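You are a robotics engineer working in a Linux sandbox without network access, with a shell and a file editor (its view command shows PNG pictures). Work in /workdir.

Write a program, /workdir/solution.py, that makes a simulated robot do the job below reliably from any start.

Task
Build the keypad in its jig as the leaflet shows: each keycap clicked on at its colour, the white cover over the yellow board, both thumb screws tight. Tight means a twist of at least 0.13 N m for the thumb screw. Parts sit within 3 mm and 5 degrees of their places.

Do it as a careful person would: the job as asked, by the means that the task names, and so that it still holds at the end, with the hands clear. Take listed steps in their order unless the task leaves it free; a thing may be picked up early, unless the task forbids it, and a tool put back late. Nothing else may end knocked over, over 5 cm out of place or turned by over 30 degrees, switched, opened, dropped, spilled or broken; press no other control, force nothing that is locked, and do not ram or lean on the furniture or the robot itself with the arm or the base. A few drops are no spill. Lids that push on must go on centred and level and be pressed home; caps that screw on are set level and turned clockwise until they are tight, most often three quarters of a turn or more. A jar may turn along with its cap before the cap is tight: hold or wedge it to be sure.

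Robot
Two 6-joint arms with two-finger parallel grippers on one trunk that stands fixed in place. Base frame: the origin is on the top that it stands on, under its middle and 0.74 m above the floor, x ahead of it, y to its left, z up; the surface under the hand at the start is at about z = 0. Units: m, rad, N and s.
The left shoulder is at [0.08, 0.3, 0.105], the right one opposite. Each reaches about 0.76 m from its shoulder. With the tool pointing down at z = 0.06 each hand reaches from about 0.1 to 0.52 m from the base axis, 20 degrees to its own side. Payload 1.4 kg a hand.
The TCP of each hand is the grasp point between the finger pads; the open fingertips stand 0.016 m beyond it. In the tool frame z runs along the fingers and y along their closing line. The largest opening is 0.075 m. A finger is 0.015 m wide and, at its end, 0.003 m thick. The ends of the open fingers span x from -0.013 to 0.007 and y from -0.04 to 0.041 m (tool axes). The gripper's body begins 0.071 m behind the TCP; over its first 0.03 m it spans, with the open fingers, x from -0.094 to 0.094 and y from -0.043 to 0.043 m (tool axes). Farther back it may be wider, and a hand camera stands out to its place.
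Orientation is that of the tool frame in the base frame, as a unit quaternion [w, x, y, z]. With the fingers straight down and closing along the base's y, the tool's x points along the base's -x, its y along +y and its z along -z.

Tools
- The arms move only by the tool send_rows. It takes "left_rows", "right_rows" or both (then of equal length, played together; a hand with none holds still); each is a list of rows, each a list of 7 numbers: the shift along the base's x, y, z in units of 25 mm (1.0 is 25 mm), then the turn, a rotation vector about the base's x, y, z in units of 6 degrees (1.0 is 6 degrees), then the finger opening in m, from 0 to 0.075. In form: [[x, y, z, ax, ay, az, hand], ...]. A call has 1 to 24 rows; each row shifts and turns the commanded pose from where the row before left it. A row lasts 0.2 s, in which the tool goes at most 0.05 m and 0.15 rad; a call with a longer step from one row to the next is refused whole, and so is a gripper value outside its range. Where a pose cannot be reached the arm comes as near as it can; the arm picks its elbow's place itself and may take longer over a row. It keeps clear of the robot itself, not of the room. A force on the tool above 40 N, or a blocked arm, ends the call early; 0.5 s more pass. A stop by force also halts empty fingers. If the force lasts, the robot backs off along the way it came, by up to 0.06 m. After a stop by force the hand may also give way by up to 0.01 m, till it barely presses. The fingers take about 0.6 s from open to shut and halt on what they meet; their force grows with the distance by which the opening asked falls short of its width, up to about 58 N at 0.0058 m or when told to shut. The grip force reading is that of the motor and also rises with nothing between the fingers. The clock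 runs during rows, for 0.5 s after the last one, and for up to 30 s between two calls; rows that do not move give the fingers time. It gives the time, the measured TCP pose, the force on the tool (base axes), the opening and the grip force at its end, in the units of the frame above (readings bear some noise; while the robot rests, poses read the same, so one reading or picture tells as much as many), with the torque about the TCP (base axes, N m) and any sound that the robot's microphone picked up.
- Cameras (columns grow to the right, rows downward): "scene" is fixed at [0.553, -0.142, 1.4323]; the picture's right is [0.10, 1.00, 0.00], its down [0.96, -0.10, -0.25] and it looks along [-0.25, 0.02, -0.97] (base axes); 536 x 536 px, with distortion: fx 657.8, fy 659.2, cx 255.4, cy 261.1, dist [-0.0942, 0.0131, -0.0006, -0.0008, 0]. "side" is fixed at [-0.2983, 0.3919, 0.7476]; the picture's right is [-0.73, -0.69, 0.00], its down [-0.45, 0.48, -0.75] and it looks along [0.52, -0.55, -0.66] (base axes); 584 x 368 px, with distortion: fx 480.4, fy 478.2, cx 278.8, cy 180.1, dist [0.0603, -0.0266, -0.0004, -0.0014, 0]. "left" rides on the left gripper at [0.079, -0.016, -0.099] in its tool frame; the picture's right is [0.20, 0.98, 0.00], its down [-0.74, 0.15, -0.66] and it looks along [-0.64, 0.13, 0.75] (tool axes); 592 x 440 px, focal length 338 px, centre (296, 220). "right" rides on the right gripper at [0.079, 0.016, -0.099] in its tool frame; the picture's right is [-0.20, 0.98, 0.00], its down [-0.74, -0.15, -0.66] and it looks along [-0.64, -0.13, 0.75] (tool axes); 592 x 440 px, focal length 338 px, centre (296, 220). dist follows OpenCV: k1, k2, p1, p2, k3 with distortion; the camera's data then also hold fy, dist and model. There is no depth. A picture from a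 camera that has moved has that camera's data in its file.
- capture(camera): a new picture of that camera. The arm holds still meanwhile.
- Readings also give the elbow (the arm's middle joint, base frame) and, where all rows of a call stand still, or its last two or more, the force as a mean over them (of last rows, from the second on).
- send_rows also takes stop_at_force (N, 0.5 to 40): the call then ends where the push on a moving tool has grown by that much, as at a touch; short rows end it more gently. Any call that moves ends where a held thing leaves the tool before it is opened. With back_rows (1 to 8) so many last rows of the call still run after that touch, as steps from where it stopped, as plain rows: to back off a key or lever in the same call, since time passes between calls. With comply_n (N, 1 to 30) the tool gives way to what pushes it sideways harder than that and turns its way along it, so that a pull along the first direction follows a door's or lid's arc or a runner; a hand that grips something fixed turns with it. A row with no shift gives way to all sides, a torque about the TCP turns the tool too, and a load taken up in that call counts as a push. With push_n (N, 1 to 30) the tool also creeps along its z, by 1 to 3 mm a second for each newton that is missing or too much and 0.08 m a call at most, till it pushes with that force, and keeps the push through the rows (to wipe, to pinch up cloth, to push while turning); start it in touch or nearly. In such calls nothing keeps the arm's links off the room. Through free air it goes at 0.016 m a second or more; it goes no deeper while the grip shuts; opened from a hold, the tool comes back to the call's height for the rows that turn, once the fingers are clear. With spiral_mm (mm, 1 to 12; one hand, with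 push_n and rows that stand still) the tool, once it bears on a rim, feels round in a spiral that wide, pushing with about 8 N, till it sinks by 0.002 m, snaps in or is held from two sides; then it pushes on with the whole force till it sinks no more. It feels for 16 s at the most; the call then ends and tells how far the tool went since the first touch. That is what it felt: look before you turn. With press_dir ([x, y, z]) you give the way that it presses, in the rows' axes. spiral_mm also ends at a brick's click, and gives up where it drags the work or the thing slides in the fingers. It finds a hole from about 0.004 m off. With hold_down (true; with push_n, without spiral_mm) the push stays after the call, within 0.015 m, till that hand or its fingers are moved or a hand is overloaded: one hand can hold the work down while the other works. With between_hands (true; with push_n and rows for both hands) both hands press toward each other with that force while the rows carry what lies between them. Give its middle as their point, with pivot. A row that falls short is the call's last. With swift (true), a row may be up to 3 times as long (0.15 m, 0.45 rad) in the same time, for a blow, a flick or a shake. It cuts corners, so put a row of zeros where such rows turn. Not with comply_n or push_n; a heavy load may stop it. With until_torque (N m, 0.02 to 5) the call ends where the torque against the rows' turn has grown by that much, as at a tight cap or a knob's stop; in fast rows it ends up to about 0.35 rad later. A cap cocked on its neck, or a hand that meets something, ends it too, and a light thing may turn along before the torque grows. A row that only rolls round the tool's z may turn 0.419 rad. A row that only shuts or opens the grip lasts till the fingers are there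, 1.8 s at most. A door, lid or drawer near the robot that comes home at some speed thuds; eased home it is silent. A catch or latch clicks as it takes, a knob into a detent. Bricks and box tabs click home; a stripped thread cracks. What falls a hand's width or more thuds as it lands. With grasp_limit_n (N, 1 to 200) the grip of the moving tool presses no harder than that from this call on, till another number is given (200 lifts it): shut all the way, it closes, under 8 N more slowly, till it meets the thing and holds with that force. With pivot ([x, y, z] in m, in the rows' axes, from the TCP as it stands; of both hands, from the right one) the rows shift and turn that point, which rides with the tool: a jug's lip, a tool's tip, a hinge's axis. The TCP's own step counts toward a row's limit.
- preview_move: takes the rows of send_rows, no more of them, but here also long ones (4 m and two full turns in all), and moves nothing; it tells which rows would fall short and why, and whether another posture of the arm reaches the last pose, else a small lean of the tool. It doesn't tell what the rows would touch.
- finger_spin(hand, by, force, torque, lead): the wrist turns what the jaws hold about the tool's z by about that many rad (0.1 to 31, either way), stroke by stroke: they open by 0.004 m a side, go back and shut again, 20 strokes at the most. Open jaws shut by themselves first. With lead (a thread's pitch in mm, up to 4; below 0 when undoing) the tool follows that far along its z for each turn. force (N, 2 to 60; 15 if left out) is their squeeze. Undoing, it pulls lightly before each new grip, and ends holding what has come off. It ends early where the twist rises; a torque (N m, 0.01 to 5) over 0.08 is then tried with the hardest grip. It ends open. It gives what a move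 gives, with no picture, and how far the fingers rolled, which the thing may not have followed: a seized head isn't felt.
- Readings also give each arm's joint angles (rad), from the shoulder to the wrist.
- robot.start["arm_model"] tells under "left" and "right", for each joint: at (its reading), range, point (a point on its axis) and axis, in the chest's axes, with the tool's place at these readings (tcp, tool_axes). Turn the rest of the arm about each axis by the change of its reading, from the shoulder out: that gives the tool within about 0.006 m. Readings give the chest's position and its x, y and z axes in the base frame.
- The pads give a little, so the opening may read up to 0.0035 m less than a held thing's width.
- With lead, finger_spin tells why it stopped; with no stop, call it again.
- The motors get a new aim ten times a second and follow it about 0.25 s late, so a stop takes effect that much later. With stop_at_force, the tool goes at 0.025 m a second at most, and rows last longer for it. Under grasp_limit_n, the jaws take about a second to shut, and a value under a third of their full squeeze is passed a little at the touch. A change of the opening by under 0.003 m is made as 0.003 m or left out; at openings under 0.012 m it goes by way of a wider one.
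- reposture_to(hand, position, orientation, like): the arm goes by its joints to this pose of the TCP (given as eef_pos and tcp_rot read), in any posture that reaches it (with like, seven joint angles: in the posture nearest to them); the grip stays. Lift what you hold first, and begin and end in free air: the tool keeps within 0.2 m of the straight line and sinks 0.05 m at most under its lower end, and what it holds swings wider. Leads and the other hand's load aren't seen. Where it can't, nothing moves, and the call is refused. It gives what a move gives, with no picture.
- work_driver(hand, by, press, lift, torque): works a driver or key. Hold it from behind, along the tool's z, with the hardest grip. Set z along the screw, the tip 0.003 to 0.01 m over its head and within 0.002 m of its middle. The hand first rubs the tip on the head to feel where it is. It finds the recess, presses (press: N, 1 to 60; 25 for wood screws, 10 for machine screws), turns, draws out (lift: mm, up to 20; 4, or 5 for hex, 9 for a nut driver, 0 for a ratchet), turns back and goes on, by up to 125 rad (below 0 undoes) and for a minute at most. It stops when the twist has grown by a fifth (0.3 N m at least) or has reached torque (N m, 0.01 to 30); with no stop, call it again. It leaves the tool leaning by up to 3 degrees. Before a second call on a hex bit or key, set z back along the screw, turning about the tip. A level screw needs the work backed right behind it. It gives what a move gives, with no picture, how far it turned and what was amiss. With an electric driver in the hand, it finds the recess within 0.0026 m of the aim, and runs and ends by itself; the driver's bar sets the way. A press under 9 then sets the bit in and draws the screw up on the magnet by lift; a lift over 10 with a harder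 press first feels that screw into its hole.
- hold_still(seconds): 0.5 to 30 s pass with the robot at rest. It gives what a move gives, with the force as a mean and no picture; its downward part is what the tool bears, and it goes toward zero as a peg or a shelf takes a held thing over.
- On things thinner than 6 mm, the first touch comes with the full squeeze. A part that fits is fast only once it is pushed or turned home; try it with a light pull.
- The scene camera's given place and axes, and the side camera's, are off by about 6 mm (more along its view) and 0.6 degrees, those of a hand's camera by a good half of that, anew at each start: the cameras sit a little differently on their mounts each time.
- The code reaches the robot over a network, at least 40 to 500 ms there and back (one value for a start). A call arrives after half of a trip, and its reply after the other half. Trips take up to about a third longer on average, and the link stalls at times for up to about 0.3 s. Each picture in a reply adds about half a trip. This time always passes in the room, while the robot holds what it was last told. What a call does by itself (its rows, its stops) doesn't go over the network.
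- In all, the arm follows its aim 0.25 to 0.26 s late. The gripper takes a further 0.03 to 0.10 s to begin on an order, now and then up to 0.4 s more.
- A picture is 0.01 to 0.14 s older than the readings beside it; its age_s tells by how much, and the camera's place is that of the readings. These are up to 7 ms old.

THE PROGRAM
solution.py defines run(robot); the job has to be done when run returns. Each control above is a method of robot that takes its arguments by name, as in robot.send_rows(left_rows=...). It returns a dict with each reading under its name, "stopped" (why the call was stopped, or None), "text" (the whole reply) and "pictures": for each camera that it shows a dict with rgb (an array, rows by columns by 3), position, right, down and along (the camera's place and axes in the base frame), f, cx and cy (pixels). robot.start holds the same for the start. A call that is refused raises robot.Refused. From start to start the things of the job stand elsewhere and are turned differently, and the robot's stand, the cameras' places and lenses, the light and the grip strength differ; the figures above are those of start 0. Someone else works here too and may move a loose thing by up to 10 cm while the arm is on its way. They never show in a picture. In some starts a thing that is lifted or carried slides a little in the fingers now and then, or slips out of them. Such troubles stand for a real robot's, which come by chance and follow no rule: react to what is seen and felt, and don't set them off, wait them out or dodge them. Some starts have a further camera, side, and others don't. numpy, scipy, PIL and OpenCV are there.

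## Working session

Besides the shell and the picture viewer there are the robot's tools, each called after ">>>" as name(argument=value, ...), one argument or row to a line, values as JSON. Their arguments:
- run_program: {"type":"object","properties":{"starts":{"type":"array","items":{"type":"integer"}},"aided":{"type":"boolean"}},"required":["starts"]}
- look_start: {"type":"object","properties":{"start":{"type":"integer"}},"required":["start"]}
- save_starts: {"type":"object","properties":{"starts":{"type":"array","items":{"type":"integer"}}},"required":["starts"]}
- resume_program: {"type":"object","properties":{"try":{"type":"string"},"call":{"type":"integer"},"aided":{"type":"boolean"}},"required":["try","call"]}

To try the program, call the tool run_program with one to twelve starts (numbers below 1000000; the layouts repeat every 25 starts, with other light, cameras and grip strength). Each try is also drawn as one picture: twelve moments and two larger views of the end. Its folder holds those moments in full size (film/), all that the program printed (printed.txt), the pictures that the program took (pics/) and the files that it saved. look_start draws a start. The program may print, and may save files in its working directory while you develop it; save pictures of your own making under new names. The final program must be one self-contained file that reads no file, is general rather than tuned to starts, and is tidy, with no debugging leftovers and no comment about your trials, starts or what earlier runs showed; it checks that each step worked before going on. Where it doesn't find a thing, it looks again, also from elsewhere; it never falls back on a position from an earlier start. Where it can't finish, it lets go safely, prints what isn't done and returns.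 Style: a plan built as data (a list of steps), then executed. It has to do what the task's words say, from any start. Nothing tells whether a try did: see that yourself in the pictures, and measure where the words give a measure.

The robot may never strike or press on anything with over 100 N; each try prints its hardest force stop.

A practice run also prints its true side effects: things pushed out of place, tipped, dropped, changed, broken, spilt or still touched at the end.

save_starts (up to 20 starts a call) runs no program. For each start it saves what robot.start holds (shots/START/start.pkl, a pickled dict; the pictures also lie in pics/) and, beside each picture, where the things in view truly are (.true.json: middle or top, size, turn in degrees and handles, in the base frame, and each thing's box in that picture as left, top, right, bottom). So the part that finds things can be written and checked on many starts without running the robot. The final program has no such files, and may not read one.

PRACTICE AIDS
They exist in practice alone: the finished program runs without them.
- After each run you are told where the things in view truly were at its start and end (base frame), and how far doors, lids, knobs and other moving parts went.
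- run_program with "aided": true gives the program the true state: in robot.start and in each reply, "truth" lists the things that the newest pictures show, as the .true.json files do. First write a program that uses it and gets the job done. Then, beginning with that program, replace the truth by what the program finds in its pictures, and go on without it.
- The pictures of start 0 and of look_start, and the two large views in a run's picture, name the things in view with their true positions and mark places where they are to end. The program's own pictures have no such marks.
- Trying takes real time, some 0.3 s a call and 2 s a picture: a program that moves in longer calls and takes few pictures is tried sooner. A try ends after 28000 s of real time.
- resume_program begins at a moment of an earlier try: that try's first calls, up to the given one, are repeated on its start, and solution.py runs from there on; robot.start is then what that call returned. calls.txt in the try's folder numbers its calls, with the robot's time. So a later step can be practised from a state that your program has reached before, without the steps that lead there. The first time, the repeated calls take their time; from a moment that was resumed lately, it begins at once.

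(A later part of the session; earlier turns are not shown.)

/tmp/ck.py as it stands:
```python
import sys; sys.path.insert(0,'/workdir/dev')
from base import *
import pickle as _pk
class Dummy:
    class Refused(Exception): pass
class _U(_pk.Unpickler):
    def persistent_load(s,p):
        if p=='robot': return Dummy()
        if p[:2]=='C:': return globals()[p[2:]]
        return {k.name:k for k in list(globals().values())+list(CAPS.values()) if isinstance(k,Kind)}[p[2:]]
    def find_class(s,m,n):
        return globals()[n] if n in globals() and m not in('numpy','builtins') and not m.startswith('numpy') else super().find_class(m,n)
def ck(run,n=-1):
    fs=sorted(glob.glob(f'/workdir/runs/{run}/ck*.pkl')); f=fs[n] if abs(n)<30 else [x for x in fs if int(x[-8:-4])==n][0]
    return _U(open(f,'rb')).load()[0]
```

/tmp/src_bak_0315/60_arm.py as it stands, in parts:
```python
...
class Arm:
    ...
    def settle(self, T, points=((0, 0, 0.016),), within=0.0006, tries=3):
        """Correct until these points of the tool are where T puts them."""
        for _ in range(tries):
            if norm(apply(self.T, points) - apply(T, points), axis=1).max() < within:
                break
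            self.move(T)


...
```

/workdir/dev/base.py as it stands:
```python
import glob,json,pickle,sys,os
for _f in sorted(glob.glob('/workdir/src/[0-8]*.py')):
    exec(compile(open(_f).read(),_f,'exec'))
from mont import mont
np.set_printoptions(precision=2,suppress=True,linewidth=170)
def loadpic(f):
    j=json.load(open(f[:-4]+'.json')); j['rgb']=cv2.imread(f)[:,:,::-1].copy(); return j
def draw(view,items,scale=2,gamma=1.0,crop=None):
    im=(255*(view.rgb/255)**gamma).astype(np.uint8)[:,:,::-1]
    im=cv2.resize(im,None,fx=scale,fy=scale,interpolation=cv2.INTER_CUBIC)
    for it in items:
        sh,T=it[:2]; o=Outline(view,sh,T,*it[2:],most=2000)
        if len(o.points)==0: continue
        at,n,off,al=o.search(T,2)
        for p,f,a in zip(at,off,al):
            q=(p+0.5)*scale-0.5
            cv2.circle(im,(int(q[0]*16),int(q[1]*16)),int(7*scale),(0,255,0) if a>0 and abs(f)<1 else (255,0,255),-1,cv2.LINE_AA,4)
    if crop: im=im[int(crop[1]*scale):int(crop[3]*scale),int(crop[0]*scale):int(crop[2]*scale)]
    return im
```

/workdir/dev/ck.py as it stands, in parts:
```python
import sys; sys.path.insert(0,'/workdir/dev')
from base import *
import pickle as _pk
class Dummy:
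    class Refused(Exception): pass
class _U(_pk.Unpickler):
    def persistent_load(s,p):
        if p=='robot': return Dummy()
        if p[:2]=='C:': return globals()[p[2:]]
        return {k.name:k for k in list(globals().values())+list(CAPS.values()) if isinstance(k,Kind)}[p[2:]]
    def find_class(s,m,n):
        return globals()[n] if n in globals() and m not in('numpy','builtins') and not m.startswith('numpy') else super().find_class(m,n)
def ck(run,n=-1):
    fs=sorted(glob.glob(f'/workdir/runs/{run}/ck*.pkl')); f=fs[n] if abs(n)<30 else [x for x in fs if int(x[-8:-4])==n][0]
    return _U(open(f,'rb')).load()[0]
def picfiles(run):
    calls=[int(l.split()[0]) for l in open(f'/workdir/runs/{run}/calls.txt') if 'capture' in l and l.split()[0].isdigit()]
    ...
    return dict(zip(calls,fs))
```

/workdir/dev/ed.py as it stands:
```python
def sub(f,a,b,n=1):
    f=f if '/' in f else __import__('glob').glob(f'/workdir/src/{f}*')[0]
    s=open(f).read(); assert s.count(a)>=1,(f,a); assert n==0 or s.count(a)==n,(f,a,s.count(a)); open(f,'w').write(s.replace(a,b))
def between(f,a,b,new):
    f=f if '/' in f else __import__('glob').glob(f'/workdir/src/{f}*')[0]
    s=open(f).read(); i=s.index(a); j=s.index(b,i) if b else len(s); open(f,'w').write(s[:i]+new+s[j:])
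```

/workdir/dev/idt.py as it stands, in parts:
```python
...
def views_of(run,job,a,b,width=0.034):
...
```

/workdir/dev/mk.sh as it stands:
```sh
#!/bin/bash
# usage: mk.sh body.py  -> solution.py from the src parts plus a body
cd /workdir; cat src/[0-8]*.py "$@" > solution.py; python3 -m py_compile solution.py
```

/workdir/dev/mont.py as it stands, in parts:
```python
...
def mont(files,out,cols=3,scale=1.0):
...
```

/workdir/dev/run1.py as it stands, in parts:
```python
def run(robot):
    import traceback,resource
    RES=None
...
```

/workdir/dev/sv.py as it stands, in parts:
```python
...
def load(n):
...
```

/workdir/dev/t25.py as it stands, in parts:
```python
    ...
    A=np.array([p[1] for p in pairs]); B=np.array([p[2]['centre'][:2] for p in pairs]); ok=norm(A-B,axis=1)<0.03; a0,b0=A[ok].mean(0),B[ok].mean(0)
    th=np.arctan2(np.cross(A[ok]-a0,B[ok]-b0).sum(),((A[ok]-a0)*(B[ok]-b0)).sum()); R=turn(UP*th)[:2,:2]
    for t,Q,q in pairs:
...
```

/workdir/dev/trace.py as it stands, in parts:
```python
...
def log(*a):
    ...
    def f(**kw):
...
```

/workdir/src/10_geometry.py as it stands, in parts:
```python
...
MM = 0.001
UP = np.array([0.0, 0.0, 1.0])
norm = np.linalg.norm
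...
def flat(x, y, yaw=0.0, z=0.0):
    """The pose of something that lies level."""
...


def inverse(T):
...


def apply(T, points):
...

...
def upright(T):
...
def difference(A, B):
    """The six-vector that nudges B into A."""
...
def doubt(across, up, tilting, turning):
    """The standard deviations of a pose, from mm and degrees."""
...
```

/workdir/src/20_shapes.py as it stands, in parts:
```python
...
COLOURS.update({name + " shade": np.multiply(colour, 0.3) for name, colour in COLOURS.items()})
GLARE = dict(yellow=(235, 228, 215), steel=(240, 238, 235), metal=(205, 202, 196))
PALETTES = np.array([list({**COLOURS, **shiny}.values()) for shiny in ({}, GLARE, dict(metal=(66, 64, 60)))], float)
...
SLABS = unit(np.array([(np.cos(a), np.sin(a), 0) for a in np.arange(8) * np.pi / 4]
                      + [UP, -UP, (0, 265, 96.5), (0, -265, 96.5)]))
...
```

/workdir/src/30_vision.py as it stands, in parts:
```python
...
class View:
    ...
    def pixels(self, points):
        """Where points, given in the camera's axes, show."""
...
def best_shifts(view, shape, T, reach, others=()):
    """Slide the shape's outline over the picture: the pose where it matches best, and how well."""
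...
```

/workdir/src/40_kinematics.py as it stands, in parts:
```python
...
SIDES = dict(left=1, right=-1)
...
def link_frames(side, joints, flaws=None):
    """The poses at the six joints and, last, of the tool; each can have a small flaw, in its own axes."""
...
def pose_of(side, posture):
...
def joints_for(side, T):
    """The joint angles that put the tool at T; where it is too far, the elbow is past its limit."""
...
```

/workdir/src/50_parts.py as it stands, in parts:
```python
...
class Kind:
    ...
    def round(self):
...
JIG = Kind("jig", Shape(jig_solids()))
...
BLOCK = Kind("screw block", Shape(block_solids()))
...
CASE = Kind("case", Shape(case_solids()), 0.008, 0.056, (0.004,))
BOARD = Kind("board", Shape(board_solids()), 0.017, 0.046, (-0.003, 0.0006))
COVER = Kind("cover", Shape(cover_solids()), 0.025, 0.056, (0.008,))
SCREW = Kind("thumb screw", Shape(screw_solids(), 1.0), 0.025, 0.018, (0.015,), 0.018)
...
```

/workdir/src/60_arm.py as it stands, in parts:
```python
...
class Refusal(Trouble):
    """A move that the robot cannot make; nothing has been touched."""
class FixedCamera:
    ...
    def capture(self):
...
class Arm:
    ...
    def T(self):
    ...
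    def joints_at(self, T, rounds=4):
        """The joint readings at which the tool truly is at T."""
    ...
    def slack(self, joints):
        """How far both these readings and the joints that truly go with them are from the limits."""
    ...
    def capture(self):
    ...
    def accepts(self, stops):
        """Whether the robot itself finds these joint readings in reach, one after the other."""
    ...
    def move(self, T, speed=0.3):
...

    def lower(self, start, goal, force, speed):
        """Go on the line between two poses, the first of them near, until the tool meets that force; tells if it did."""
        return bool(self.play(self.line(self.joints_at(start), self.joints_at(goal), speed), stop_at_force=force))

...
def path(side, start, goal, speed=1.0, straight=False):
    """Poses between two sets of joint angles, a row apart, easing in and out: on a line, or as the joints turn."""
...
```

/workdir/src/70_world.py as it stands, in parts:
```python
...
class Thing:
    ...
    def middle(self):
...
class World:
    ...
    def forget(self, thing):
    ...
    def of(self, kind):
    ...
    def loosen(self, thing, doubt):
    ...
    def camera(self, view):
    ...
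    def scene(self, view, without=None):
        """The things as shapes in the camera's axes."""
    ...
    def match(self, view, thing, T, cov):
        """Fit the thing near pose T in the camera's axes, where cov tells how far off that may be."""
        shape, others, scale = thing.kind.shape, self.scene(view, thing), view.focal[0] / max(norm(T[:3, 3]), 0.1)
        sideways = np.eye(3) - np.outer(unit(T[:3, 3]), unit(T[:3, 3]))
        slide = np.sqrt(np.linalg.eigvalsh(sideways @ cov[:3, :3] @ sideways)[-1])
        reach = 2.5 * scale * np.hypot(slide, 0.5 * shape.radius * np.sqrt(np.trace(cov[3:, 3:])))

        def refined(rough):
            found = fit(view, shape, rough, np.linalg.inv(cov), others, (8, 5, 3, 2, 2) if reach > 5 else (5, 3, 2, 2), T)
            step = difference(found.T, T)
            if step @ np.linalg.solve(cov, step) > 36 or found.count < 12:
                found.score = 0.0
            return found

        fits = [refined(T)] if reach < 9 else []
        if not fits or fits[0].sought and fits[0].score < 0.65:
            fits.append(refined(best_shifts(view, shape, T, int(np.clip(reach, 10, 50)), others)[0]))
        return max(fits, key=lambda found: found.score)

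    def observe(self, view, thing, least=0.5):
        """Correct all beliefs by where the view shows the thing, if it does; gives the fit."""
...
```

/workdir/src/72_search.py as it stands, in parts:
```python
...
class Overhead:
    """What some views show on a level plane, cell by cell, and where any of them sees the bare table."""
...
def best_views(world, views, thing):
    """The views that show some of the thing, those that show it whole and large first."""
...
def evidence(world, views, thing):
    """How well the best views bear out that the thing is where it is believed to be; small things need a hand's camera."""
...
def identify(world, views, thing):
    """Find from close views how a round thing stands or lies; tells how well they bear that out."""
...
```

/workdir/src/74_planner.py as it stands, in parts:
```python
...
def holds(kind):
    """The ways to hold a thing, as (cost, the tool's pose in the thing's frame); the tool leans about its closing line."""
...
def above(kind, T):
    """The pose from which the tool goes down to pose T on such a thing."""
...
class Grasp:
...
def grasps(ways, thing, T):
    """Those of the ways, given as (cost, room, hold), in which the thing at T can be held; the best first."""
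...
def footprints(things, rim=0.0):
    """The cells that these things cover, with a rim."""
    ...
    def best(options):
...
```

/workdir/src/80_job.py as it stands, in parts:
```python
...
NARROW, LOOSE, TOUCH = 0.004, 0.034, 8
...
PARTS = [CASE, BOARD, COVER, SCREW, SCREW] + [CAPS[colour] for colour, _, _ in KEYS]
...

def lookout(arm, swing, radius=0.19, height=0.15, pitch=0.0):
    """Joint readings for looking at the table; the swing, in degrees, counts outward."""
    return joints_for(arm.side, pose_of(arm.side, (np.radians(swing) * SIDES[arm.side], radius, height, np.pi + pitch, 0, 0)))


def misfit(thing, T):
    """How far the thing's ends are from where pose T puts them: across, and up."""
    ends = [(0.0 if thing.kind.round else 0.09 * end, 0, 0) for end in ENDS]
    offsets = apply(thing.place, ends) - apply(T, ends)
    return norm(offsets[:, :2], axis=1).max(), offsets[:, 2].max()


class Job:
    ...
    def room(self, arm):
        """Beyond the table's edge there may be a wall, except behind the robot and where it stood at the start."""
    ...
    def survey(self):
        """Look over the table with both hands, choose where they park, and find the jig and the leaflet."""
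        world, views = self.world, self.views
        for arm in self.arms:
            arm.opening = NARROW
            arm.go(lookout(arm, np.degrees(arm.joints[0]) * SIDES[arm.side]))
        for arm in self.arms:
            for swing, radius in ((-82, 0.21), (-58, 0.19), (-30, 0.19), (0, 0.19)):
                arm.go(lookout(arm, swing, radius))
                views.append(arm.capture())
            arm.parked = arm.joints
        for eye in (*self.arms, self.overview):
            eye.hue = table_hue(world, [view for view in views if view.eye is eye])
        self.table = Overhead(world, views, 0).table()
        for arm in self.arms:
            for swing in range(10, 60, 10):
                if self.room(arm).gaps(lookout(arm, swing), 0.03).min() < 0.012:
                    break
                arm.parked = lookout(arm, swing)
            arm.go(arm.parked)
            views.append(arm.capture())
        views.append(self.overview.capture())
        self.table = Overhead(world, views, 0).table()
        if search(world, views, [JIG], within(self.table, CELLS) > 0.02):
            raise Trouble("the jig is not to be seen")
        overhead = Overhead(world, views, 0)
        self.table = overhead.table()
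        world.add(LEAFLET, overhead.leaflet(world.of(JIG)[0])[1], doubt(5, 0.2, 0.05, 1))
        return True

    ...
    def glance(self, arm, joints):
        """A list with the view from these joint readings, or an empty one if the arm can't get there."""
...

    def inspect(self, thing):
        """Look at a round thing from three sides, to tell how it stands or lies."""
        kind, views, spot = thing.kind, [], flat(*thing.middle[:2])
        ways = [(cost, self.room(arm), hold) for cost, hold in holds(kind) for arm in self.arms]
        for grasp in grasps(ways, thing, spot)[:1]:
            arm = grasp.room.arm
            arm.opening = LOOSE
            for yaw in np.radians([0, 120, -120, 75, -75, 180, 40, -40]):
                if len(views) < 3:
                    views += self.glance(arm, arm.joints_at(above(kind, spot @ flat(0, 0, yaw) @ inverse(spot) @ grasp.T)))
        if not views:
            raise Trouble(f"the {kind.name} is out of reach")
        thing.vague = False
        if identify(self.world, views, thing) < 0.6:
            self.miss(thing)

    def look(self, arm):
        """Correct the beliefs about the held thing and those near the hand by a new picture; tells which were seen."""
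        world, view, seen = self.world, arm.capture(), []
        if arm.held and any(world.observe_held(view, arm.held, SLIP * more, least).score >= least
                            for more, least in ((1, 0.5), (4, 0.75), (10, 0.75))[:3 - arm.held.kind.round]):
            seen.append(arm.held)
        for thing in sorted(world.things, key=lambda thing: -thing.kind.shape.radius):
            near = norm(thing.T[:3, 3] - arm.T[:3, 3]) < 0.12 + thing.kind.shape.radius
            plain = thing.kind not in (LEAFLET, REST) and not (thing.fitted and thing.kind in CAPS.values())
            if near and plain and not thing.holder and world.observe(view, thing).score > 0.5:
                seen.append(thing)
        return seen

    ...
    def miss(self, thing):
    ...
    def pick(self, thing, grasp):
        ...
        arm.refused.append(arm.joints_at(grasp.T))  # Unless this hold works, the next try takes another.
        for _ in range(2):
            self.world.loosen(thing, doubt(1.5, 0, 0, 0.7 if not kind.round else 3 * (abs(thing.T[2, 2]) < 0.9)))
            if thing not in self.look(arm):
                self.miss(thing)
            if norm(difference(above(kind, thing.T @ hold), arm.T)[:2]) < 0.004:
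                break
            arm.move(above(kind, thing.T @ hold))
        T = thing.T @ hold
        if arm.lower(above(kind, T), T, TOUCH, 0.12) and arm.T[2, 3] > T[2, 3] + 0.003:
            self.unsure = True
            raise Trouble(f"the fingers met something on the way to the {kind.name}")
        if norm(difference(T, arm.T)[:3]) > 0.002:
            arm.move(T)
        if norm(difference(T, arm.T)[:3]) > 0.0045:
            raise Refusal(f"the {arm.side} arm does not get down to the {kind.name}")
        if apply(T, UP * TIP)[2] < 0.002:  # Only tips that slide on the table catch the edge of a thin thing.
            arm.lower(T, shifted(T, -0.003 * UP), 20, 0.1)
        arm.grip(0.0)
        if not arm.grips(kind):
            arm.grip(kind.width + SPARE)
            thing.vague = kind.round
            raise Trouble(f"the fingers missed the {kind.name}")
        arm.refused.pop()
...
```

View /tmp/v.png

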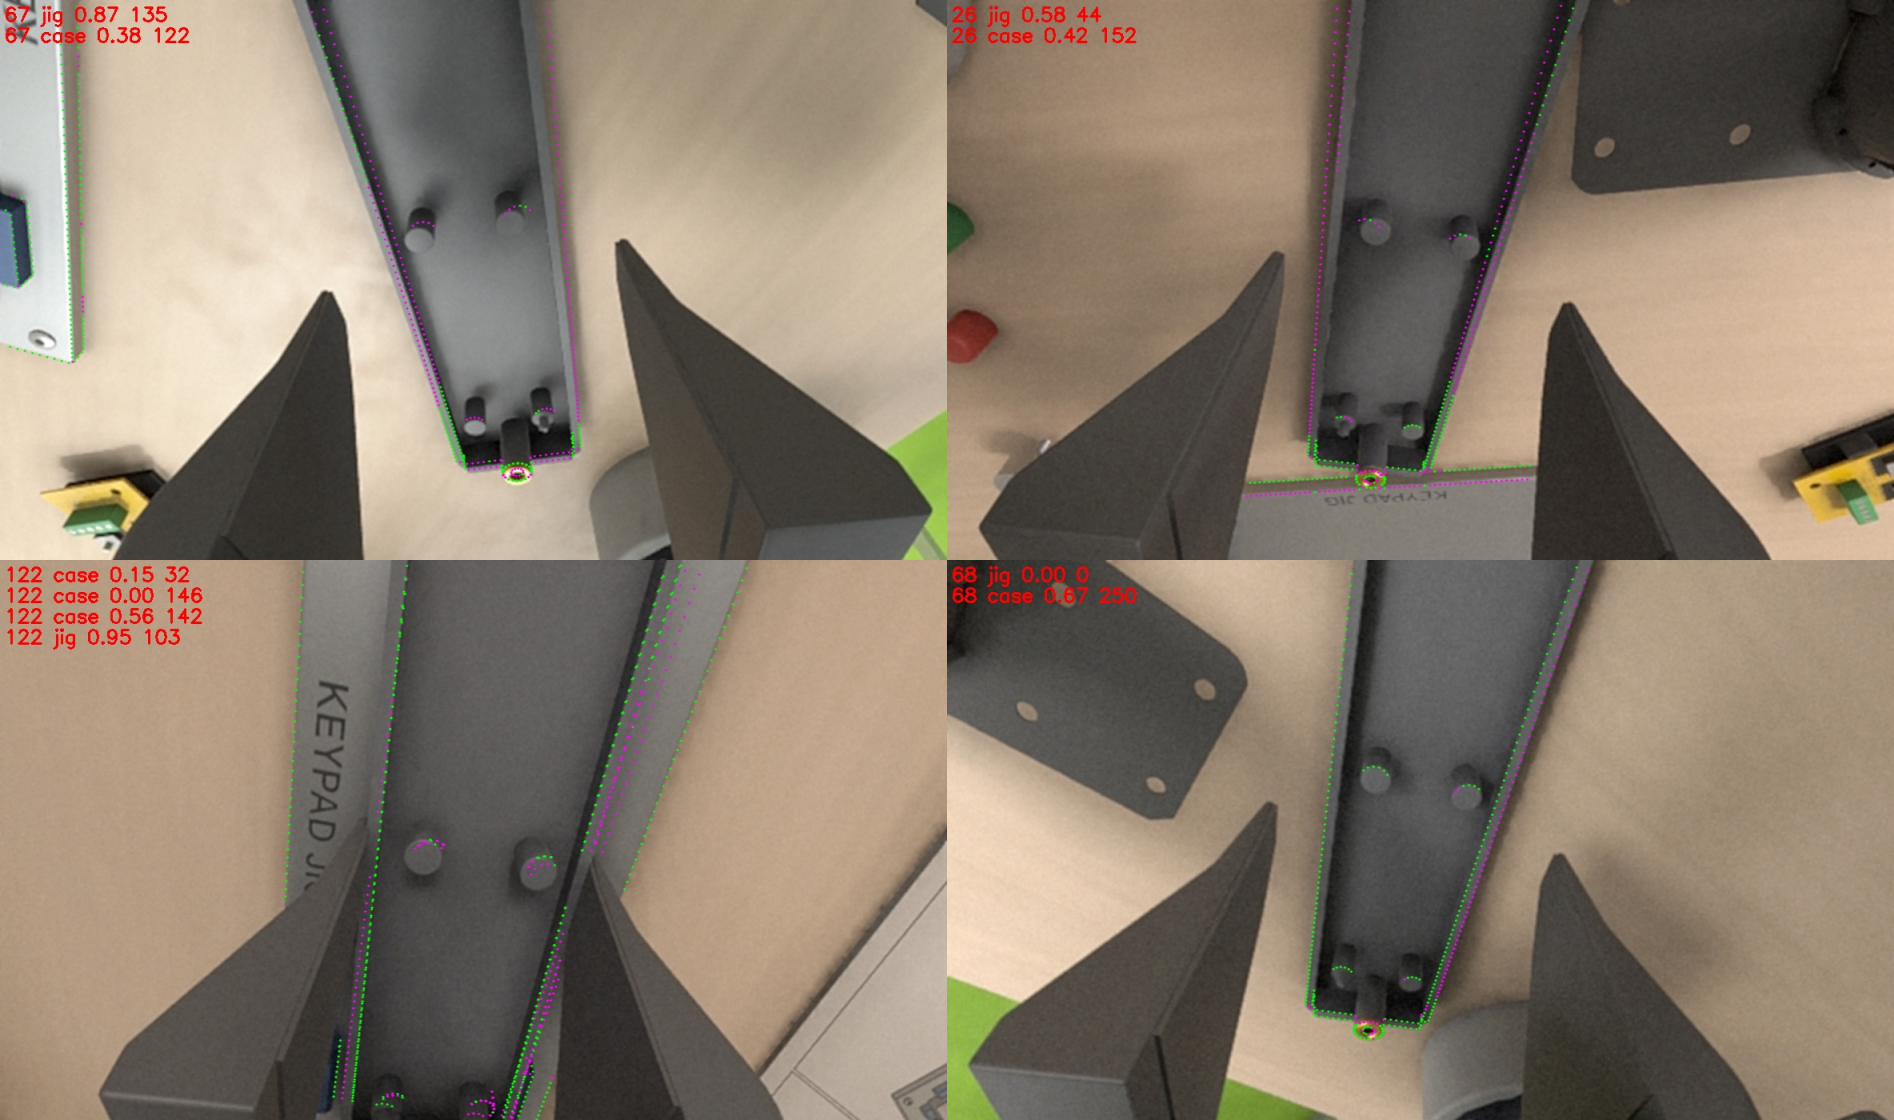

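```bash
cd /workdir/dev; cat > cas.py <<'E'
exec(open('/workdir/dev/idt.py').read().split("KINDS=")[0])
import copy
def samples():
    for d in sorted(glob.glob('/workdir/runs/03[4-9]*')+glob.glob('/workdir/runs/028*')):
        run=os.path.basename(d); L=open(d+'/log.txt').read().split('\n')
        for name in sys.argv[1].split(','):
            i=[k for k,l in enumerate(L) if f' pick {name}' in l]
            if not i: continue
            c0=int(L[i[0]].split()[0]); c=[int(l.split()[0]) for l in L[i[0]:] if '  look' in l]
            if not c or not os.path.exists(f'{d}/ck{c0:04d}.pkl'): continue
            job=_U(open(f'{d}/ck{c0:04d}.pkl','rb')).load()[0]; kind={'case':CASE,'board':BOARD,'cover':COVER}[name]
            yield run,job,job.world.of(kind)[0],views_of(run,job,c[0]-1,c[0],kind.width+0.016)[0]
if __name__=='__main__':
    ims=[]
    for run,job,t,v in samples():
        w=job.world; w.loosen(t,doubt(1.5,0,0,0.7)); t0=time.time()
        if norm(w.of(JIG)[0].T[:3,3]-v.eye.T[:3,3])<0.28: w.observe(v,w.of(JIG)[0])
        T0=inverse(w.camera(v))@t.T; f=w.observe(v,t)
        print(run,t.kind.name,f'{f.score:.2f}',(inverse(T0)@f.T)[:3,3]*1e3,f'{time.time()-t0:.2f}s')
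        if f.score<0.8: ims.append(draw(v,[(t.kind.shape,f.T)],2)[:600,300:900])
    if ims: mont(ims[:6],'/tmp/v.png',3,1.0)
E
python3 cas.py case
```

```text
028_start101 case 0.50 [ 0.53 -2.55  0.3 ] 0.04s
028_start104 case 0.89 [-0.46 -0.35  0.13] 0.04s
028_start105 case 0.85 [-0.09  0.29  0.17] 0.04s
028_start109 case 0.74 [-0.32  0.18  0.58] 0.04s
028_start110 case 0.70 [-1.06  0.03  0.53] 0.06s
028_start113 case 0.86 [ 0.16 -0.39  0.39] 0.06s
028_start117 case 0.49 [-0.3  -2.15  0.02] 0.06s
028_start121 case 0.78 [0.62 0.14 0.55] 0.05s
034_start101 case 0.67 [ 0.78 -0.06  0.26] 0.04s
034_start104 case 0.91 [-0.4  -0.43  0.19] 0.04s
034_start113 case 0.88 [-0.57 -0.52  0.27] 0.06s
034_start117 case 0.42 [-0.39  0.12  0.08] 0.07s
034_start121 case 0.78 [0.88 0.23 0.68] 0.08s
034_start127 case 0.90 [ 1.57 -0.15  0.33] 0.06s
034_start128 case 0.87 [ 0.04 -0.09  0.45] 0.07s
034_start143 case 0.38 [ 0.85 -1.08 -0.04] 0.14s
```

```bash
cd /workdir/dev; cat > /tmp/e.py <<'E'
from ed import *
sub('70','''        if not fits or fits[0].sought and fits[0].score < 0.65:
            fits.append(refined(best_shifts(view, shape, T, int(np.clip(reach, 10, 50)), others)[0]))
''','''        if not fits or fits[0].sought and fits[0].score < 0.65:
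            fits.append(refined(best_shifts(view, shape, T, int(np.clip(reach, 10, 50)), others)[0]))
        if thing.kind is CASE and 0 < max(found.count for found in fits) and max(found.score for found in fits) < 0.8:
            fits += [refined(T @ flat(0, y * MM)) for y in (-6, -3, 3, 6)]  # Its walls' edges are easily mixed up.
''')
E
PYTHONPATH=. python3 /tmp/e.py; python3 cas.py case > /tmp/a.txt; sed -i 's/^GLARE = dict(yellow=(235, 228, 215), /GLARE = dict(yellow=(235, 228, 215), case=(140, 140, 142), floor=(105, 105, 108), /' ../src/20_shapes.py; python3 cas.py case > /tmp/b.txt; paste /tmp/a.txt /tmp/b.txt | expand -t 60
```

```text
028_start101 case 0.70 [ 0.27 -5.03  0.25] 0.13s            028_start101 case 0.82 [ 0.14 -5.    0.35] 0.05s
028_start104 case 0.89 [-0.46 -0.35  0.13] 0.04s            028_start104 case 0.90 [-0.4  -0.35  0.11] 0.05s
028_start105 case 0.85 [-0.09  0.29  0.17] 0.04s            028_start105 case 0.85 [0.02 0.31 0.06] 0.05s
028_start109 case 0.74 [-0.33  0.18  0.58] 0.14s            028_start109 case 0.88 [-0.06  0.31  0.95] 0.05s
028_start110 case 0.70 [-1.06  0.03  0.53] 0.14s            028_start110 case 0.81 [-1.43  0.09  0.71] 0.07s
028_start113 case 0.86 [ 0.16 -0.39  0.39] 0.05s            028_start113 case 0.85 [ 0.22 -0.38  0.3 ] 0.07s
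028_start117 case 0.69 [-0.81 -0.19  0.36] 0.17s            028_start117 case 0.85 [-0.84 -0.22  0.46] 0.08s
028_start121 case 0.78 [0.61 0.15 0.56] 0.14s               028_start121 case 0.85 [0.64 0.2  0.67] 0.04s
034_start101 case 0.67 [ 0.79 -0.06  0.25] 0.14s            034_start101 case 0.79 [ 0.59 -0.01  0.45] 0.15s
034_start104 case 0.91 [-0.4  -0.43  0.19] 0.05s            034_start104 case 0.90 [-0.37 -0.43  0.17] 0.05s
034_start113 case 0.88 [-0.57 -0.52  0.27] 0.06s            034_start113 case 0.88 [-0.48 -0.52  0.21] 0.06s
034_start117 case 0.63 [-0.29  2.05  0.12] 0.17s            034_start117 case 0.84 [-0.35  2.12 -0.13] 0.07s
034_start121 case 0.79 [0.88 0.23 0.68] 0.15s               034_start121 case 0.85 [0.9  0.29 0.81] 0.04s
034_start127 case 0.90 [ 1.57 -0.15  0.33] 0.06s            034_start127 case 0.90 [ 1.65 -0.12  0.22] 0.05s
034_start128 case 0.87 [ 0.04 -0.09  0.45] 0.06s            034_start128 case 0.87 [ 0.1  -0.08  0.42] 0.06s
034_start143 case 0.60 [ 0.6   1.21 -0.07] 0.15s            034_start143 case 0.77 [1.31 1.07 0.35] 0.16s
```

View /tmp/v.png

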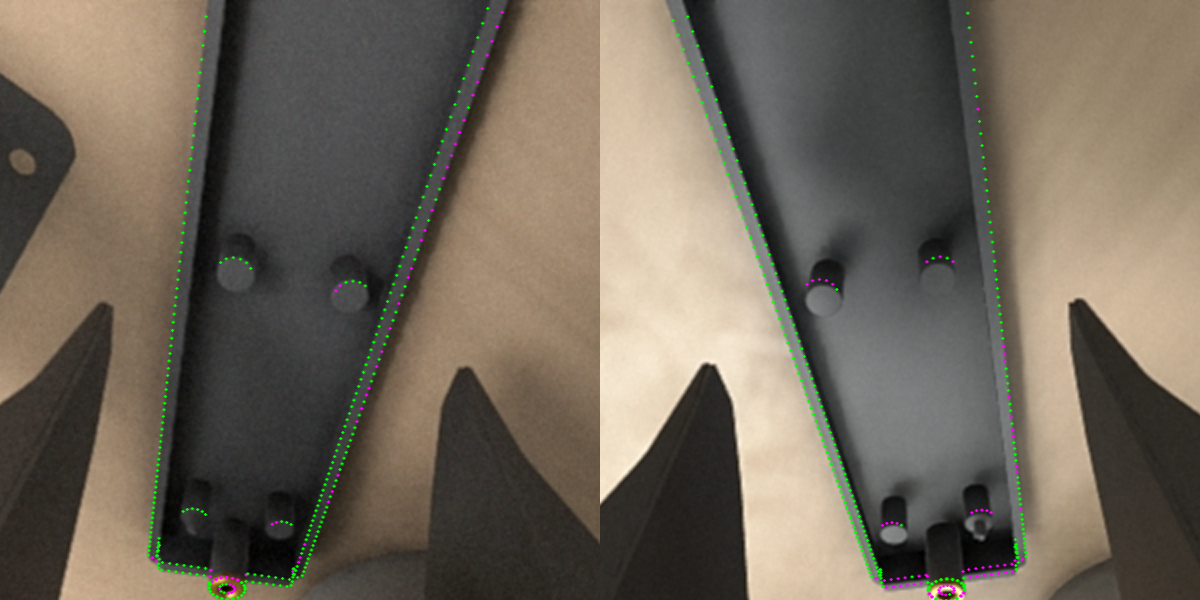

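```bash
cd /workdir/dev; cat > /tmp/e.py <<'E'
from ed import *
between('70','        if thing.kind is CASE and 0 <','    def observe(','''        best = max(fits, key=lambda found: found.score)
        if best.count and best.score < 0.8 and not thing.kind.round:  # An edge may be mixed up with one beside it.
            fits += [refined(best.T @ flat(*0.003 * way[:2])) for way in SLABS[:8:2]]
        return max(fits, key=lambda found: found.score)

''')
E
PYTHONPATH=. python3 /tmp/e.py; python3 cas.py case,board,cover | awk '{print $1,$2,$3,$4,$5,$6,$7}' | sort -k2,2 -k3,3n | awk '{c[$2]++; if (c[$2]<=4) print}'; sed -i 's/np.cross(A\[ok\]-a0,B\[ok\]-b0).sum()/((A[ok]-a0)[:,0]*(B[ok]-b0)[:,1]-(A[ok]-a0)[:,1]*(B[ok]-b0)[:,0]).sum()/' t25.py; (python3 t25.py $(seq 25 37) > /tmp/a.txt 2>&1 &  python3 t25.py $(seq 38 49) > /tmp/b.txt 2>&1; wait); cat /tmp/a.txt /tmp/b.txt | cut -c1-200
```

```text
028_start121 board 0.76 [ 0.34 1.24 -0.43]
028_start105 board 0.79 [-0.21 -0.38 0.2 ]
034_start121 board 0.80 [ 0.04 0.66 -0.65]
028_start104 board 0.84 [-2.32 0.91 0.72] 0.05s
034_start143 case 0.79 [1.33 1.07 0.35] 0.17s
034_start101 case 0.80 [ 0.61 -0.02 0.43]
028_start110 case 0.81 [-1.43 0.09 0.71] 0.08s
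028_start101 case 0.82 [ 0.14 -5. 0.35]
034_start113 cover 0.05 [-0.6 5.65 1.06] 0.10s
028_start105 cover 0.86 [0.82 1.68 1.51] 0.03s
034_start121 cover 0.98 [-1.82 0.65 0.94] 0.03s
028_start109 cover 0.99 [-0.4 0.51 2.19] 0.05s
25 1st [] MISS [] leaflet ERR 7mm -1d screws [0.9, 0.94] false [] caps<.85 []
26 1st ['black keycap'] MISS ['black keycap'] screws [0.98, 0.94] false [0.24] caps<.85 [0.0, 0.0, 0.0, 0.0]
27 1st [] MISS [] screws [0.93, 0.95] false [] caps<.85 []
28 1st [] MISS [] screws [1.0, 0.98] false [] caps<.85 []
29 1st [] MISS [] leaflet ERR 6mm -1d screws [0.99, 0.83] false [0.3] caps<.85 []
30 1st [] MISS [] screws [0.98, 0.94] false [] caps<.85 []
31 1st [] MISS [] screws [0.99, 0.94] false [] caps<.85 []
32 1st [] MISS [] screws [0.95, 0.95] false [] caps<.85 []
33 1st [] MISS [] leaflet ERR 15mm 1d cover ERR 4mm 0d screws [0.99, 0.9] false [] caps<.85 []
34 1st [] MISS [] leaflet ERR 5mm 1d screws [0.97, 0.98] false [] caps<.85 []
35 1st [] MISS [] screws [0.84, 0.88] false [] caps<.85 []
36 1st [] MISS [] leaflet ERR 7mm -0d screws [0.97, 0.82] false [] caps<.85 []
37 1st [] MISS [] leaflet ERR 7mm 0d screws [0.99, 0.98] false [] caps<.85 []
38 1st [] MISS [] screws [0.91, 0.99] false [] caps<.85 []
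39 1st [] MISS [] screws [0.99, 0.97] false [0.43] caps<.85 [0.0]
40 1st [] MISS [] screws [0.93, 0.74, 0.74] false [0.0] caps<.85 []
41 1st [] MISS [] leaflet ERR 4mm 1d screws [0.97, 0.96] false [] caps<.85 []
42 1st [] MISS [] screws [0.98, 0.86] false [0.19] caps<.85 []
43 1st [] MISS [] screws [1.0, 0.98] false [] caps<.85 []
44 1st [] MISS [] leaflet ERR 11mm 1d blue keycap ERR 5mm 0d screws [0.99, 0.95] false [0.51] caps<.85 []
45 1st [] MISS [] screws [0.98, 1.0] false [] caps<.85 []
46 1st [] MISS [] leaflet ERR 7mm -1d screws [0.93, 0.98] false [] caps<.85 []
47 1st [] MISS [] screws [0.88, 1.0] false [] caps<.85 []
48 1st [] MISS [] leaflet ERR 13mm 1d screws [0.98, 0.93] false [0.49] caps<.85 []
49 1st [] MISS [] screws [0.96, 0.97] false [] caps<.85 []
```

```bash
cd /workdir/dev; cat > /tmp/t.py <<'E'
exec(open('/workdir/dev/idt.py').read().split("KINDS=")[0])
run='034_start113'; job=ck(run,278); w=job.world
vs=views_of(run,job,283,333,0.004); print(len(vs),[c for c in picfiles(run) if 283<c<=333])
ims=[]
for t in w.of(SCREW):
    for v in best_views(w,vs,t)[:4]:
        f=w.observe(v,t,np.inf); print(vs.index(v),f'{f.score:.2f}',f.count,f.sought,norm(f.T[:3,3]).round(2))
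        c=v.pixels(apply(f.T,UP*0.013)); ims.append(cv2.resize(draw(v,[(t.kind.shape,f.T,w.scene(v,t))],4,crop=(max(c[0]-40,0),max(c[1]-40,0),c[0]+40,c[1]+40)),(320,320)))
mont(ims,'/tmp/v.png',4,1.0)
E
python3 /tmp/t.py; sed -n '/^ *28[3-9] /,/^ *295 /p' ../runs/034_start113/calls.txt | head -14
```

```text
13 [289, 292, 295, 298, 301, 304, 307, 310, 313, 316, 321, 324, 327, 330, 333]
9 0.00 0 0 0.44
1 0.96 62 64 0.4
283 417.4 s capture
284 419.0 s send_rows
285 419.2 s preview_move
286 422.0 s send_rows
287 422.1 s preview_move
288 424.1 s send_rows
289 424.1 s capture
290 424.3 s preview_move
291 426.1 s send_rows
292 426.1 s capture
293 426.3 s preview_move
294 427.7 s send_rows
295 427.8 s capture
```

View /tmp/v.png

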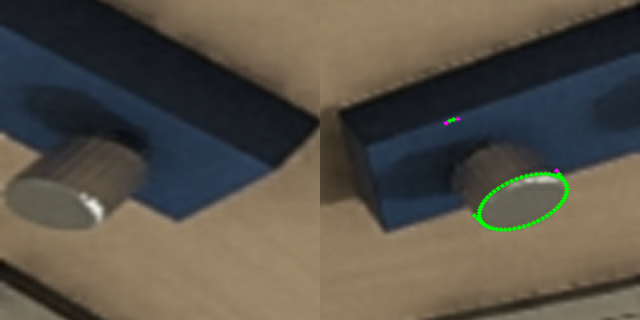

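```bash
cd /workdir/dev; cat > /tmp/e.py <<'E'
from ed import *
between('80','def lookout(','def misfit','''def lookout(arm, swing, radius=0.19, height=0.15, pitch=0.0):
    """Joint readings for looking at the table from about that height; the swing, in degrees, counts outward."""
    for z in height - np.arange(4) * 0.01:
        joints = joints_for(arm.side, pose_of(arm.side, (np.radians(swing) * SIDES[arm.side], radius, z, np.pi + pitch, 0, 0)))
        if arm.slack(joints) > 0.045:
            break
    return joints


''')
sub('80','''            views.append(self.overview.capture())
            for thing in [thing for thing in world.things if thing.kind in (*PARTS, BLOCK) and not (thing.fitted or thing.holder)]:
                if evidence(world, views, thing) < 0.5:
                    world.forget(thing)
''','''            views.append(self.overview.capture())
            bare = Overhead(world, views, 0).bare > 0.6
            for thing in [thing for thing in world.things if thing.kind in (*PARTS, BLOCK) and not (thing.fitted or thing.holder)]:
                if bare[footprints([thing])].mean() > 0.4 and evidence(world, views, thing) < 0.5:
                    world.forget(thing)
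''')
between('80','    def inspect(','    def look(','''    def inspect(self, thing):
        """Look at a round thing from up to three sides, to tell how it stands or lies."""
        kind, views, spot = thing.kind, [], thing.T if upright(thing.T) else flat(*thing.middle[:2])
        ways = [(cost, self.room(arm), hold) for cost, hold in holds(kind) for arm in self.arms]
        for grasp in grasps(ways, thing, spot)[:3]:
            arm = grasp.room.arm
            arm.opening = LOOSE
            for yaw in np.radians([0, 120, -120, 75, -75, 180, 40, -40]):
                if len(views) < 3:
                    views += self.glance(arm, arm.joints_at(above(kind, spot @ flat(0, 0, yaw) @ inverse(spot) @ grasp.T)))
            if views:
                break
        thing.vague = False
        if views and identify(self.world, views, thing) < 0.6:
            self.miss(thing)

''')
sub('80','''        T = thing.T @ hold
        if arm.lower(above(kind, T), T, TOUCH, 0.12) and''','''        T = thing.T @ hold
        if not arm.accepts([arm.joints_at(T)]):
            raise Refusal(f"the {arm.side} arm can't get down to the {kind.name}")
        if arm.lower(above(kind, T), T, TOUCH, 0.12) and''')
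E
PYTHONPATH=. python3 /tmp/e.py; cat > /tmp/t.py <<'E'
exec(open('/workdir/dev/ck.py').read())
R=pickle.load(open('/workdir/runs/034_start121/rec.pkl','rb'))
for r in R:
    if 174<=r['call']<=183 and r['want'] is not None:
        F=lambda q:link_frames(r['side'],q)[-1]
        print(r['call'],r['n'],'start',difference(F(r['q0']),F(r['want']))[:3]*1e3,'end',difference(F(r['q']),F(r['want']))[:3]*1e3,'q err',(r['q']-r['want'])*1e3,'aim',(r['aim']-r['want'])*1e3)
E=[]
for d in glob.glob('/workdir/runs/034*'):
    for r in pickle.load(open(d+'/rec.pkl','rb')):
        if r['want'] is not None and not r['o']:
            F=lambda q:link_frames(r['side'],q)[-1]
            E.append(np.r_[difference(F(r['q']),F(r['want']))[:3]*1e3,norm(difference(F(r['q0']),F(r['want']))[:3])*1e3])
E=np.array(E); n=norm(E[:,:3],axis=1)
for a,b in ((0,6),(6,20),(20,60),(60,999)):
    m=(E[:,3]>=a)&(E[:,3]<b); print(a,b,m.sum(),np.percentile(n[m],[50,90,99,100]))
E
python3 /tmp/t.py
```

```text
175 16 start [-58.39 415.92  85.22] end [ 2.01  2.22 -0.18] q err [13.07 -7.04 10.08 -6.56 13.11 13.39] aim [-2.5   1.69 -2.33 -6.76  9.49 -9.53]
177 9 start [ 3.16  2.8  40.62] end [-0.24  3.   -0.38] q err [ 4.14 -8.36 12.93 -3.37  2.23  3.54] aim [ -4.     3.19   1.17  -5.26  -7.01 -11.03]
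178 2 start [-0.24  3.   -0.38] end [-1.44  5.4  -2.38] q err [ 3.93 -6.58 19.12 -1.42  1.44  3.54] aim [ -4.     3.19  -3.83   8.74  -5.08 -11.03]
179 5 start [  0.    -0.   -33.54] end [0.5  2.   1.16] q err [ 4.12 -6.74  3.97  2.79  0.54  2.33] aim [-3.67 -4.31 -5.33  9.16  0.05 -3.09]
181 3 start [-2.    6.74 -7.96] end [ 0.3   1.34 -0.16] q err [ 5.73 -5.33  7.59 -3.66  7.9   6.17] aim [-6.41  6.19 -6.52  8.32  7.39  5.21]
183 9 start [ 1.71  2.05 40.26] end [-1.19  1.25 -1.24] q err [-1.28 -3.47  9.92 -5.42  1.29  3.49] aim [ -7.91   7.69  -3.02  -4.58  -9.11 -14.29]
0 6 344 [1.45 2.9  4.36 6.08]
6 20 153 [ 1.42  2.66  9.99 10.66]
20 60 355 [ 1.36  2.45  9.5  10.84]
60 999 598 [1.71 3.43 4.86 6.23]
```

```bash
cd /workdir/dev; cat > /tmp/e.py <<'E'
from ed import *
sub('60','''    def lower(self, start''','''    def settle(self, T):
        """Move to pose T, which is near, until the tool is there; tells how far off it stays."""
        for _ in range(3):
            if norm(difference(T, self.T)[:3]) > 0.002:
                self.move(T)
        return norm(difference(T, self.T)[:3])

    def lower(self, start''')
sub('80','''        if norm(difference(T, arm.T)[:3]) > 0.002:
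            arm.move(T)
        if norm(difference(T, arm.T)[:3]) > 0.0045:
''','''        if arm.settle(T) > 0.0045:
''')
sub('80','''            if norm(difference(T, arm.T)[:3]) > 0.002:
                arm.move(T)
            ends''','''            arm.settle(T)
            ends''')
E
PYTHONPATH=. python3 /tmp/e.py; cd ..; for f in $(grep -l "left the tool\|slipped" runs/*/log.txt); do echo $f; grep -B3 -E "left the tool" $f | cut -c1-170 | grep -v grip; done 2>/dev/null | head -50
```

```text
runs/025_start13/log.txt
  23  pick case [205.0 224.5 -0.0 yaw -77.5 tilt 0.0] left cost 0.0 lean -0
  26    look jig 0.93 case 0.90 [204.5 224.9 0.0 yaw -77.4 tilt 0.0] TRUE [217.6 221.4 0.5 yaw -78.0 tilt 0.0] 0
  27    lowered [-0.2  0.3 -0.1][ 0.1 -0.1  0.2] [ 0.6 -0.4  1. ]
  29    call send_rows {'stopped': 'stopped in row 6 (left hand): the held thing left the tool; the commanded pose is now the measured one'}
runs/025_start2/log.txt
 270  pick cover [369.7 420.5 0.0 yaw -74.9 tilt 0.0] left cost 0.1 lean 0
 274    look cover 0.97 [369.6 420.3 0.0 yaw -75.0 tilt 0.0] TRUE [359.0 415.0 -0.5 yaw -75.0 tilt 0.0] 0
 275    lowered [-0.8  0.4 -1. ][-0.1  0.1  0.2] [-1.2  0.8 -0.9]
 277    call send_rows {'stopped': 'stopped in row 7 (left hand): the held thing left the tool; the commanded pose is now the measured one'}
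runs/028_start105/log.txt
  30    look case* 0.91 jig 0.77 [186.6 193.2 45.4 yaw -106.2 tilt 0.3] TRUE [187.8 198.2 45.5 yaw -106.0 tilt 0.0] 0
  30  put case [334.0 115.2 8.0 yaw -90.2 tilt 0.0] 0.008 cost 1.4 tool x [0.01, 1.0, -0.01]
  32    call send_rows {'stopped': 'stopped in row 5 (left hand): the held thing left the tool; the commanded pose is now the measured one'}
--
 126  pick red keycap [271.8 -229.9 -0.0 yaw 0.0 tilt 0.0] right cost 0.0 lean -0
 131    look screw 0.79 thumb 1.00 green 1.00 blue  1.00 black 1.00 red k 1.00 black 1.00 [271.3 -230.0 -0.0 yaw 0.0 tilt 0.0] TRUE [274.0 -224.0 0.0 yaw -147.0 tilt 0.0]
 132    lowered [ 0.8 -2.2 -0.7][-0.1 -0.2 -0.2] [0.6 0.3 0.4]
 135    call send_rows {'stopped': 'stopped in row 6 (right hand): the held thing left the tool; the commanded pose is now the measured one'}
runs/034_start101/log.txt
 350    look orang* 1.00 [224.3 -501.1 41.9 yaw 15.0 tilt 0.1] TRUE [221.0 -498.0 41.0 yaw 33.0 tilt 0.0] 0
 350  put orange keycap [302.6 -3.4 31.8 yaw -90.0 tilt 0.0] 0.0048 cost 0.5 tool x [-0.97, -0.25, 0.0]
 352    call send_rows {'stopped': 'stopped in row 16 (right hand): the held thing left the tool; the commanded pose is now the measured one'}
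runs/034_start128/log.txt
  87    look red k* 1.00 black 1.00 orang 1.00 green 1.00 [289.1 -226.1 41.5 yaw 15.1 tilt 0.1] TRUE [279.0 -227.0 41.0 yaw -9.0 tilt 0.0] 0
  87  put red keycap [250.0 -0.0 -0.0 yaw 0.0 tilt 0.0] 0.0 cost 0.0 tool x [-0.5, -0.86, 0.01]
  89    call send_rows {'stopped': 'stopped in row 3 (right hand): the held thing left the tool; the commanded pose is now the measured one'}
```

```bash
cd /workdir; dev/mk.sh dev/debug.py dev/trace.py dev/run1.py; free -m | head -2
```

```text
               total        used        free      shared  buff/cache   available
Mem:            3984         355        3395          13         471        3629
```

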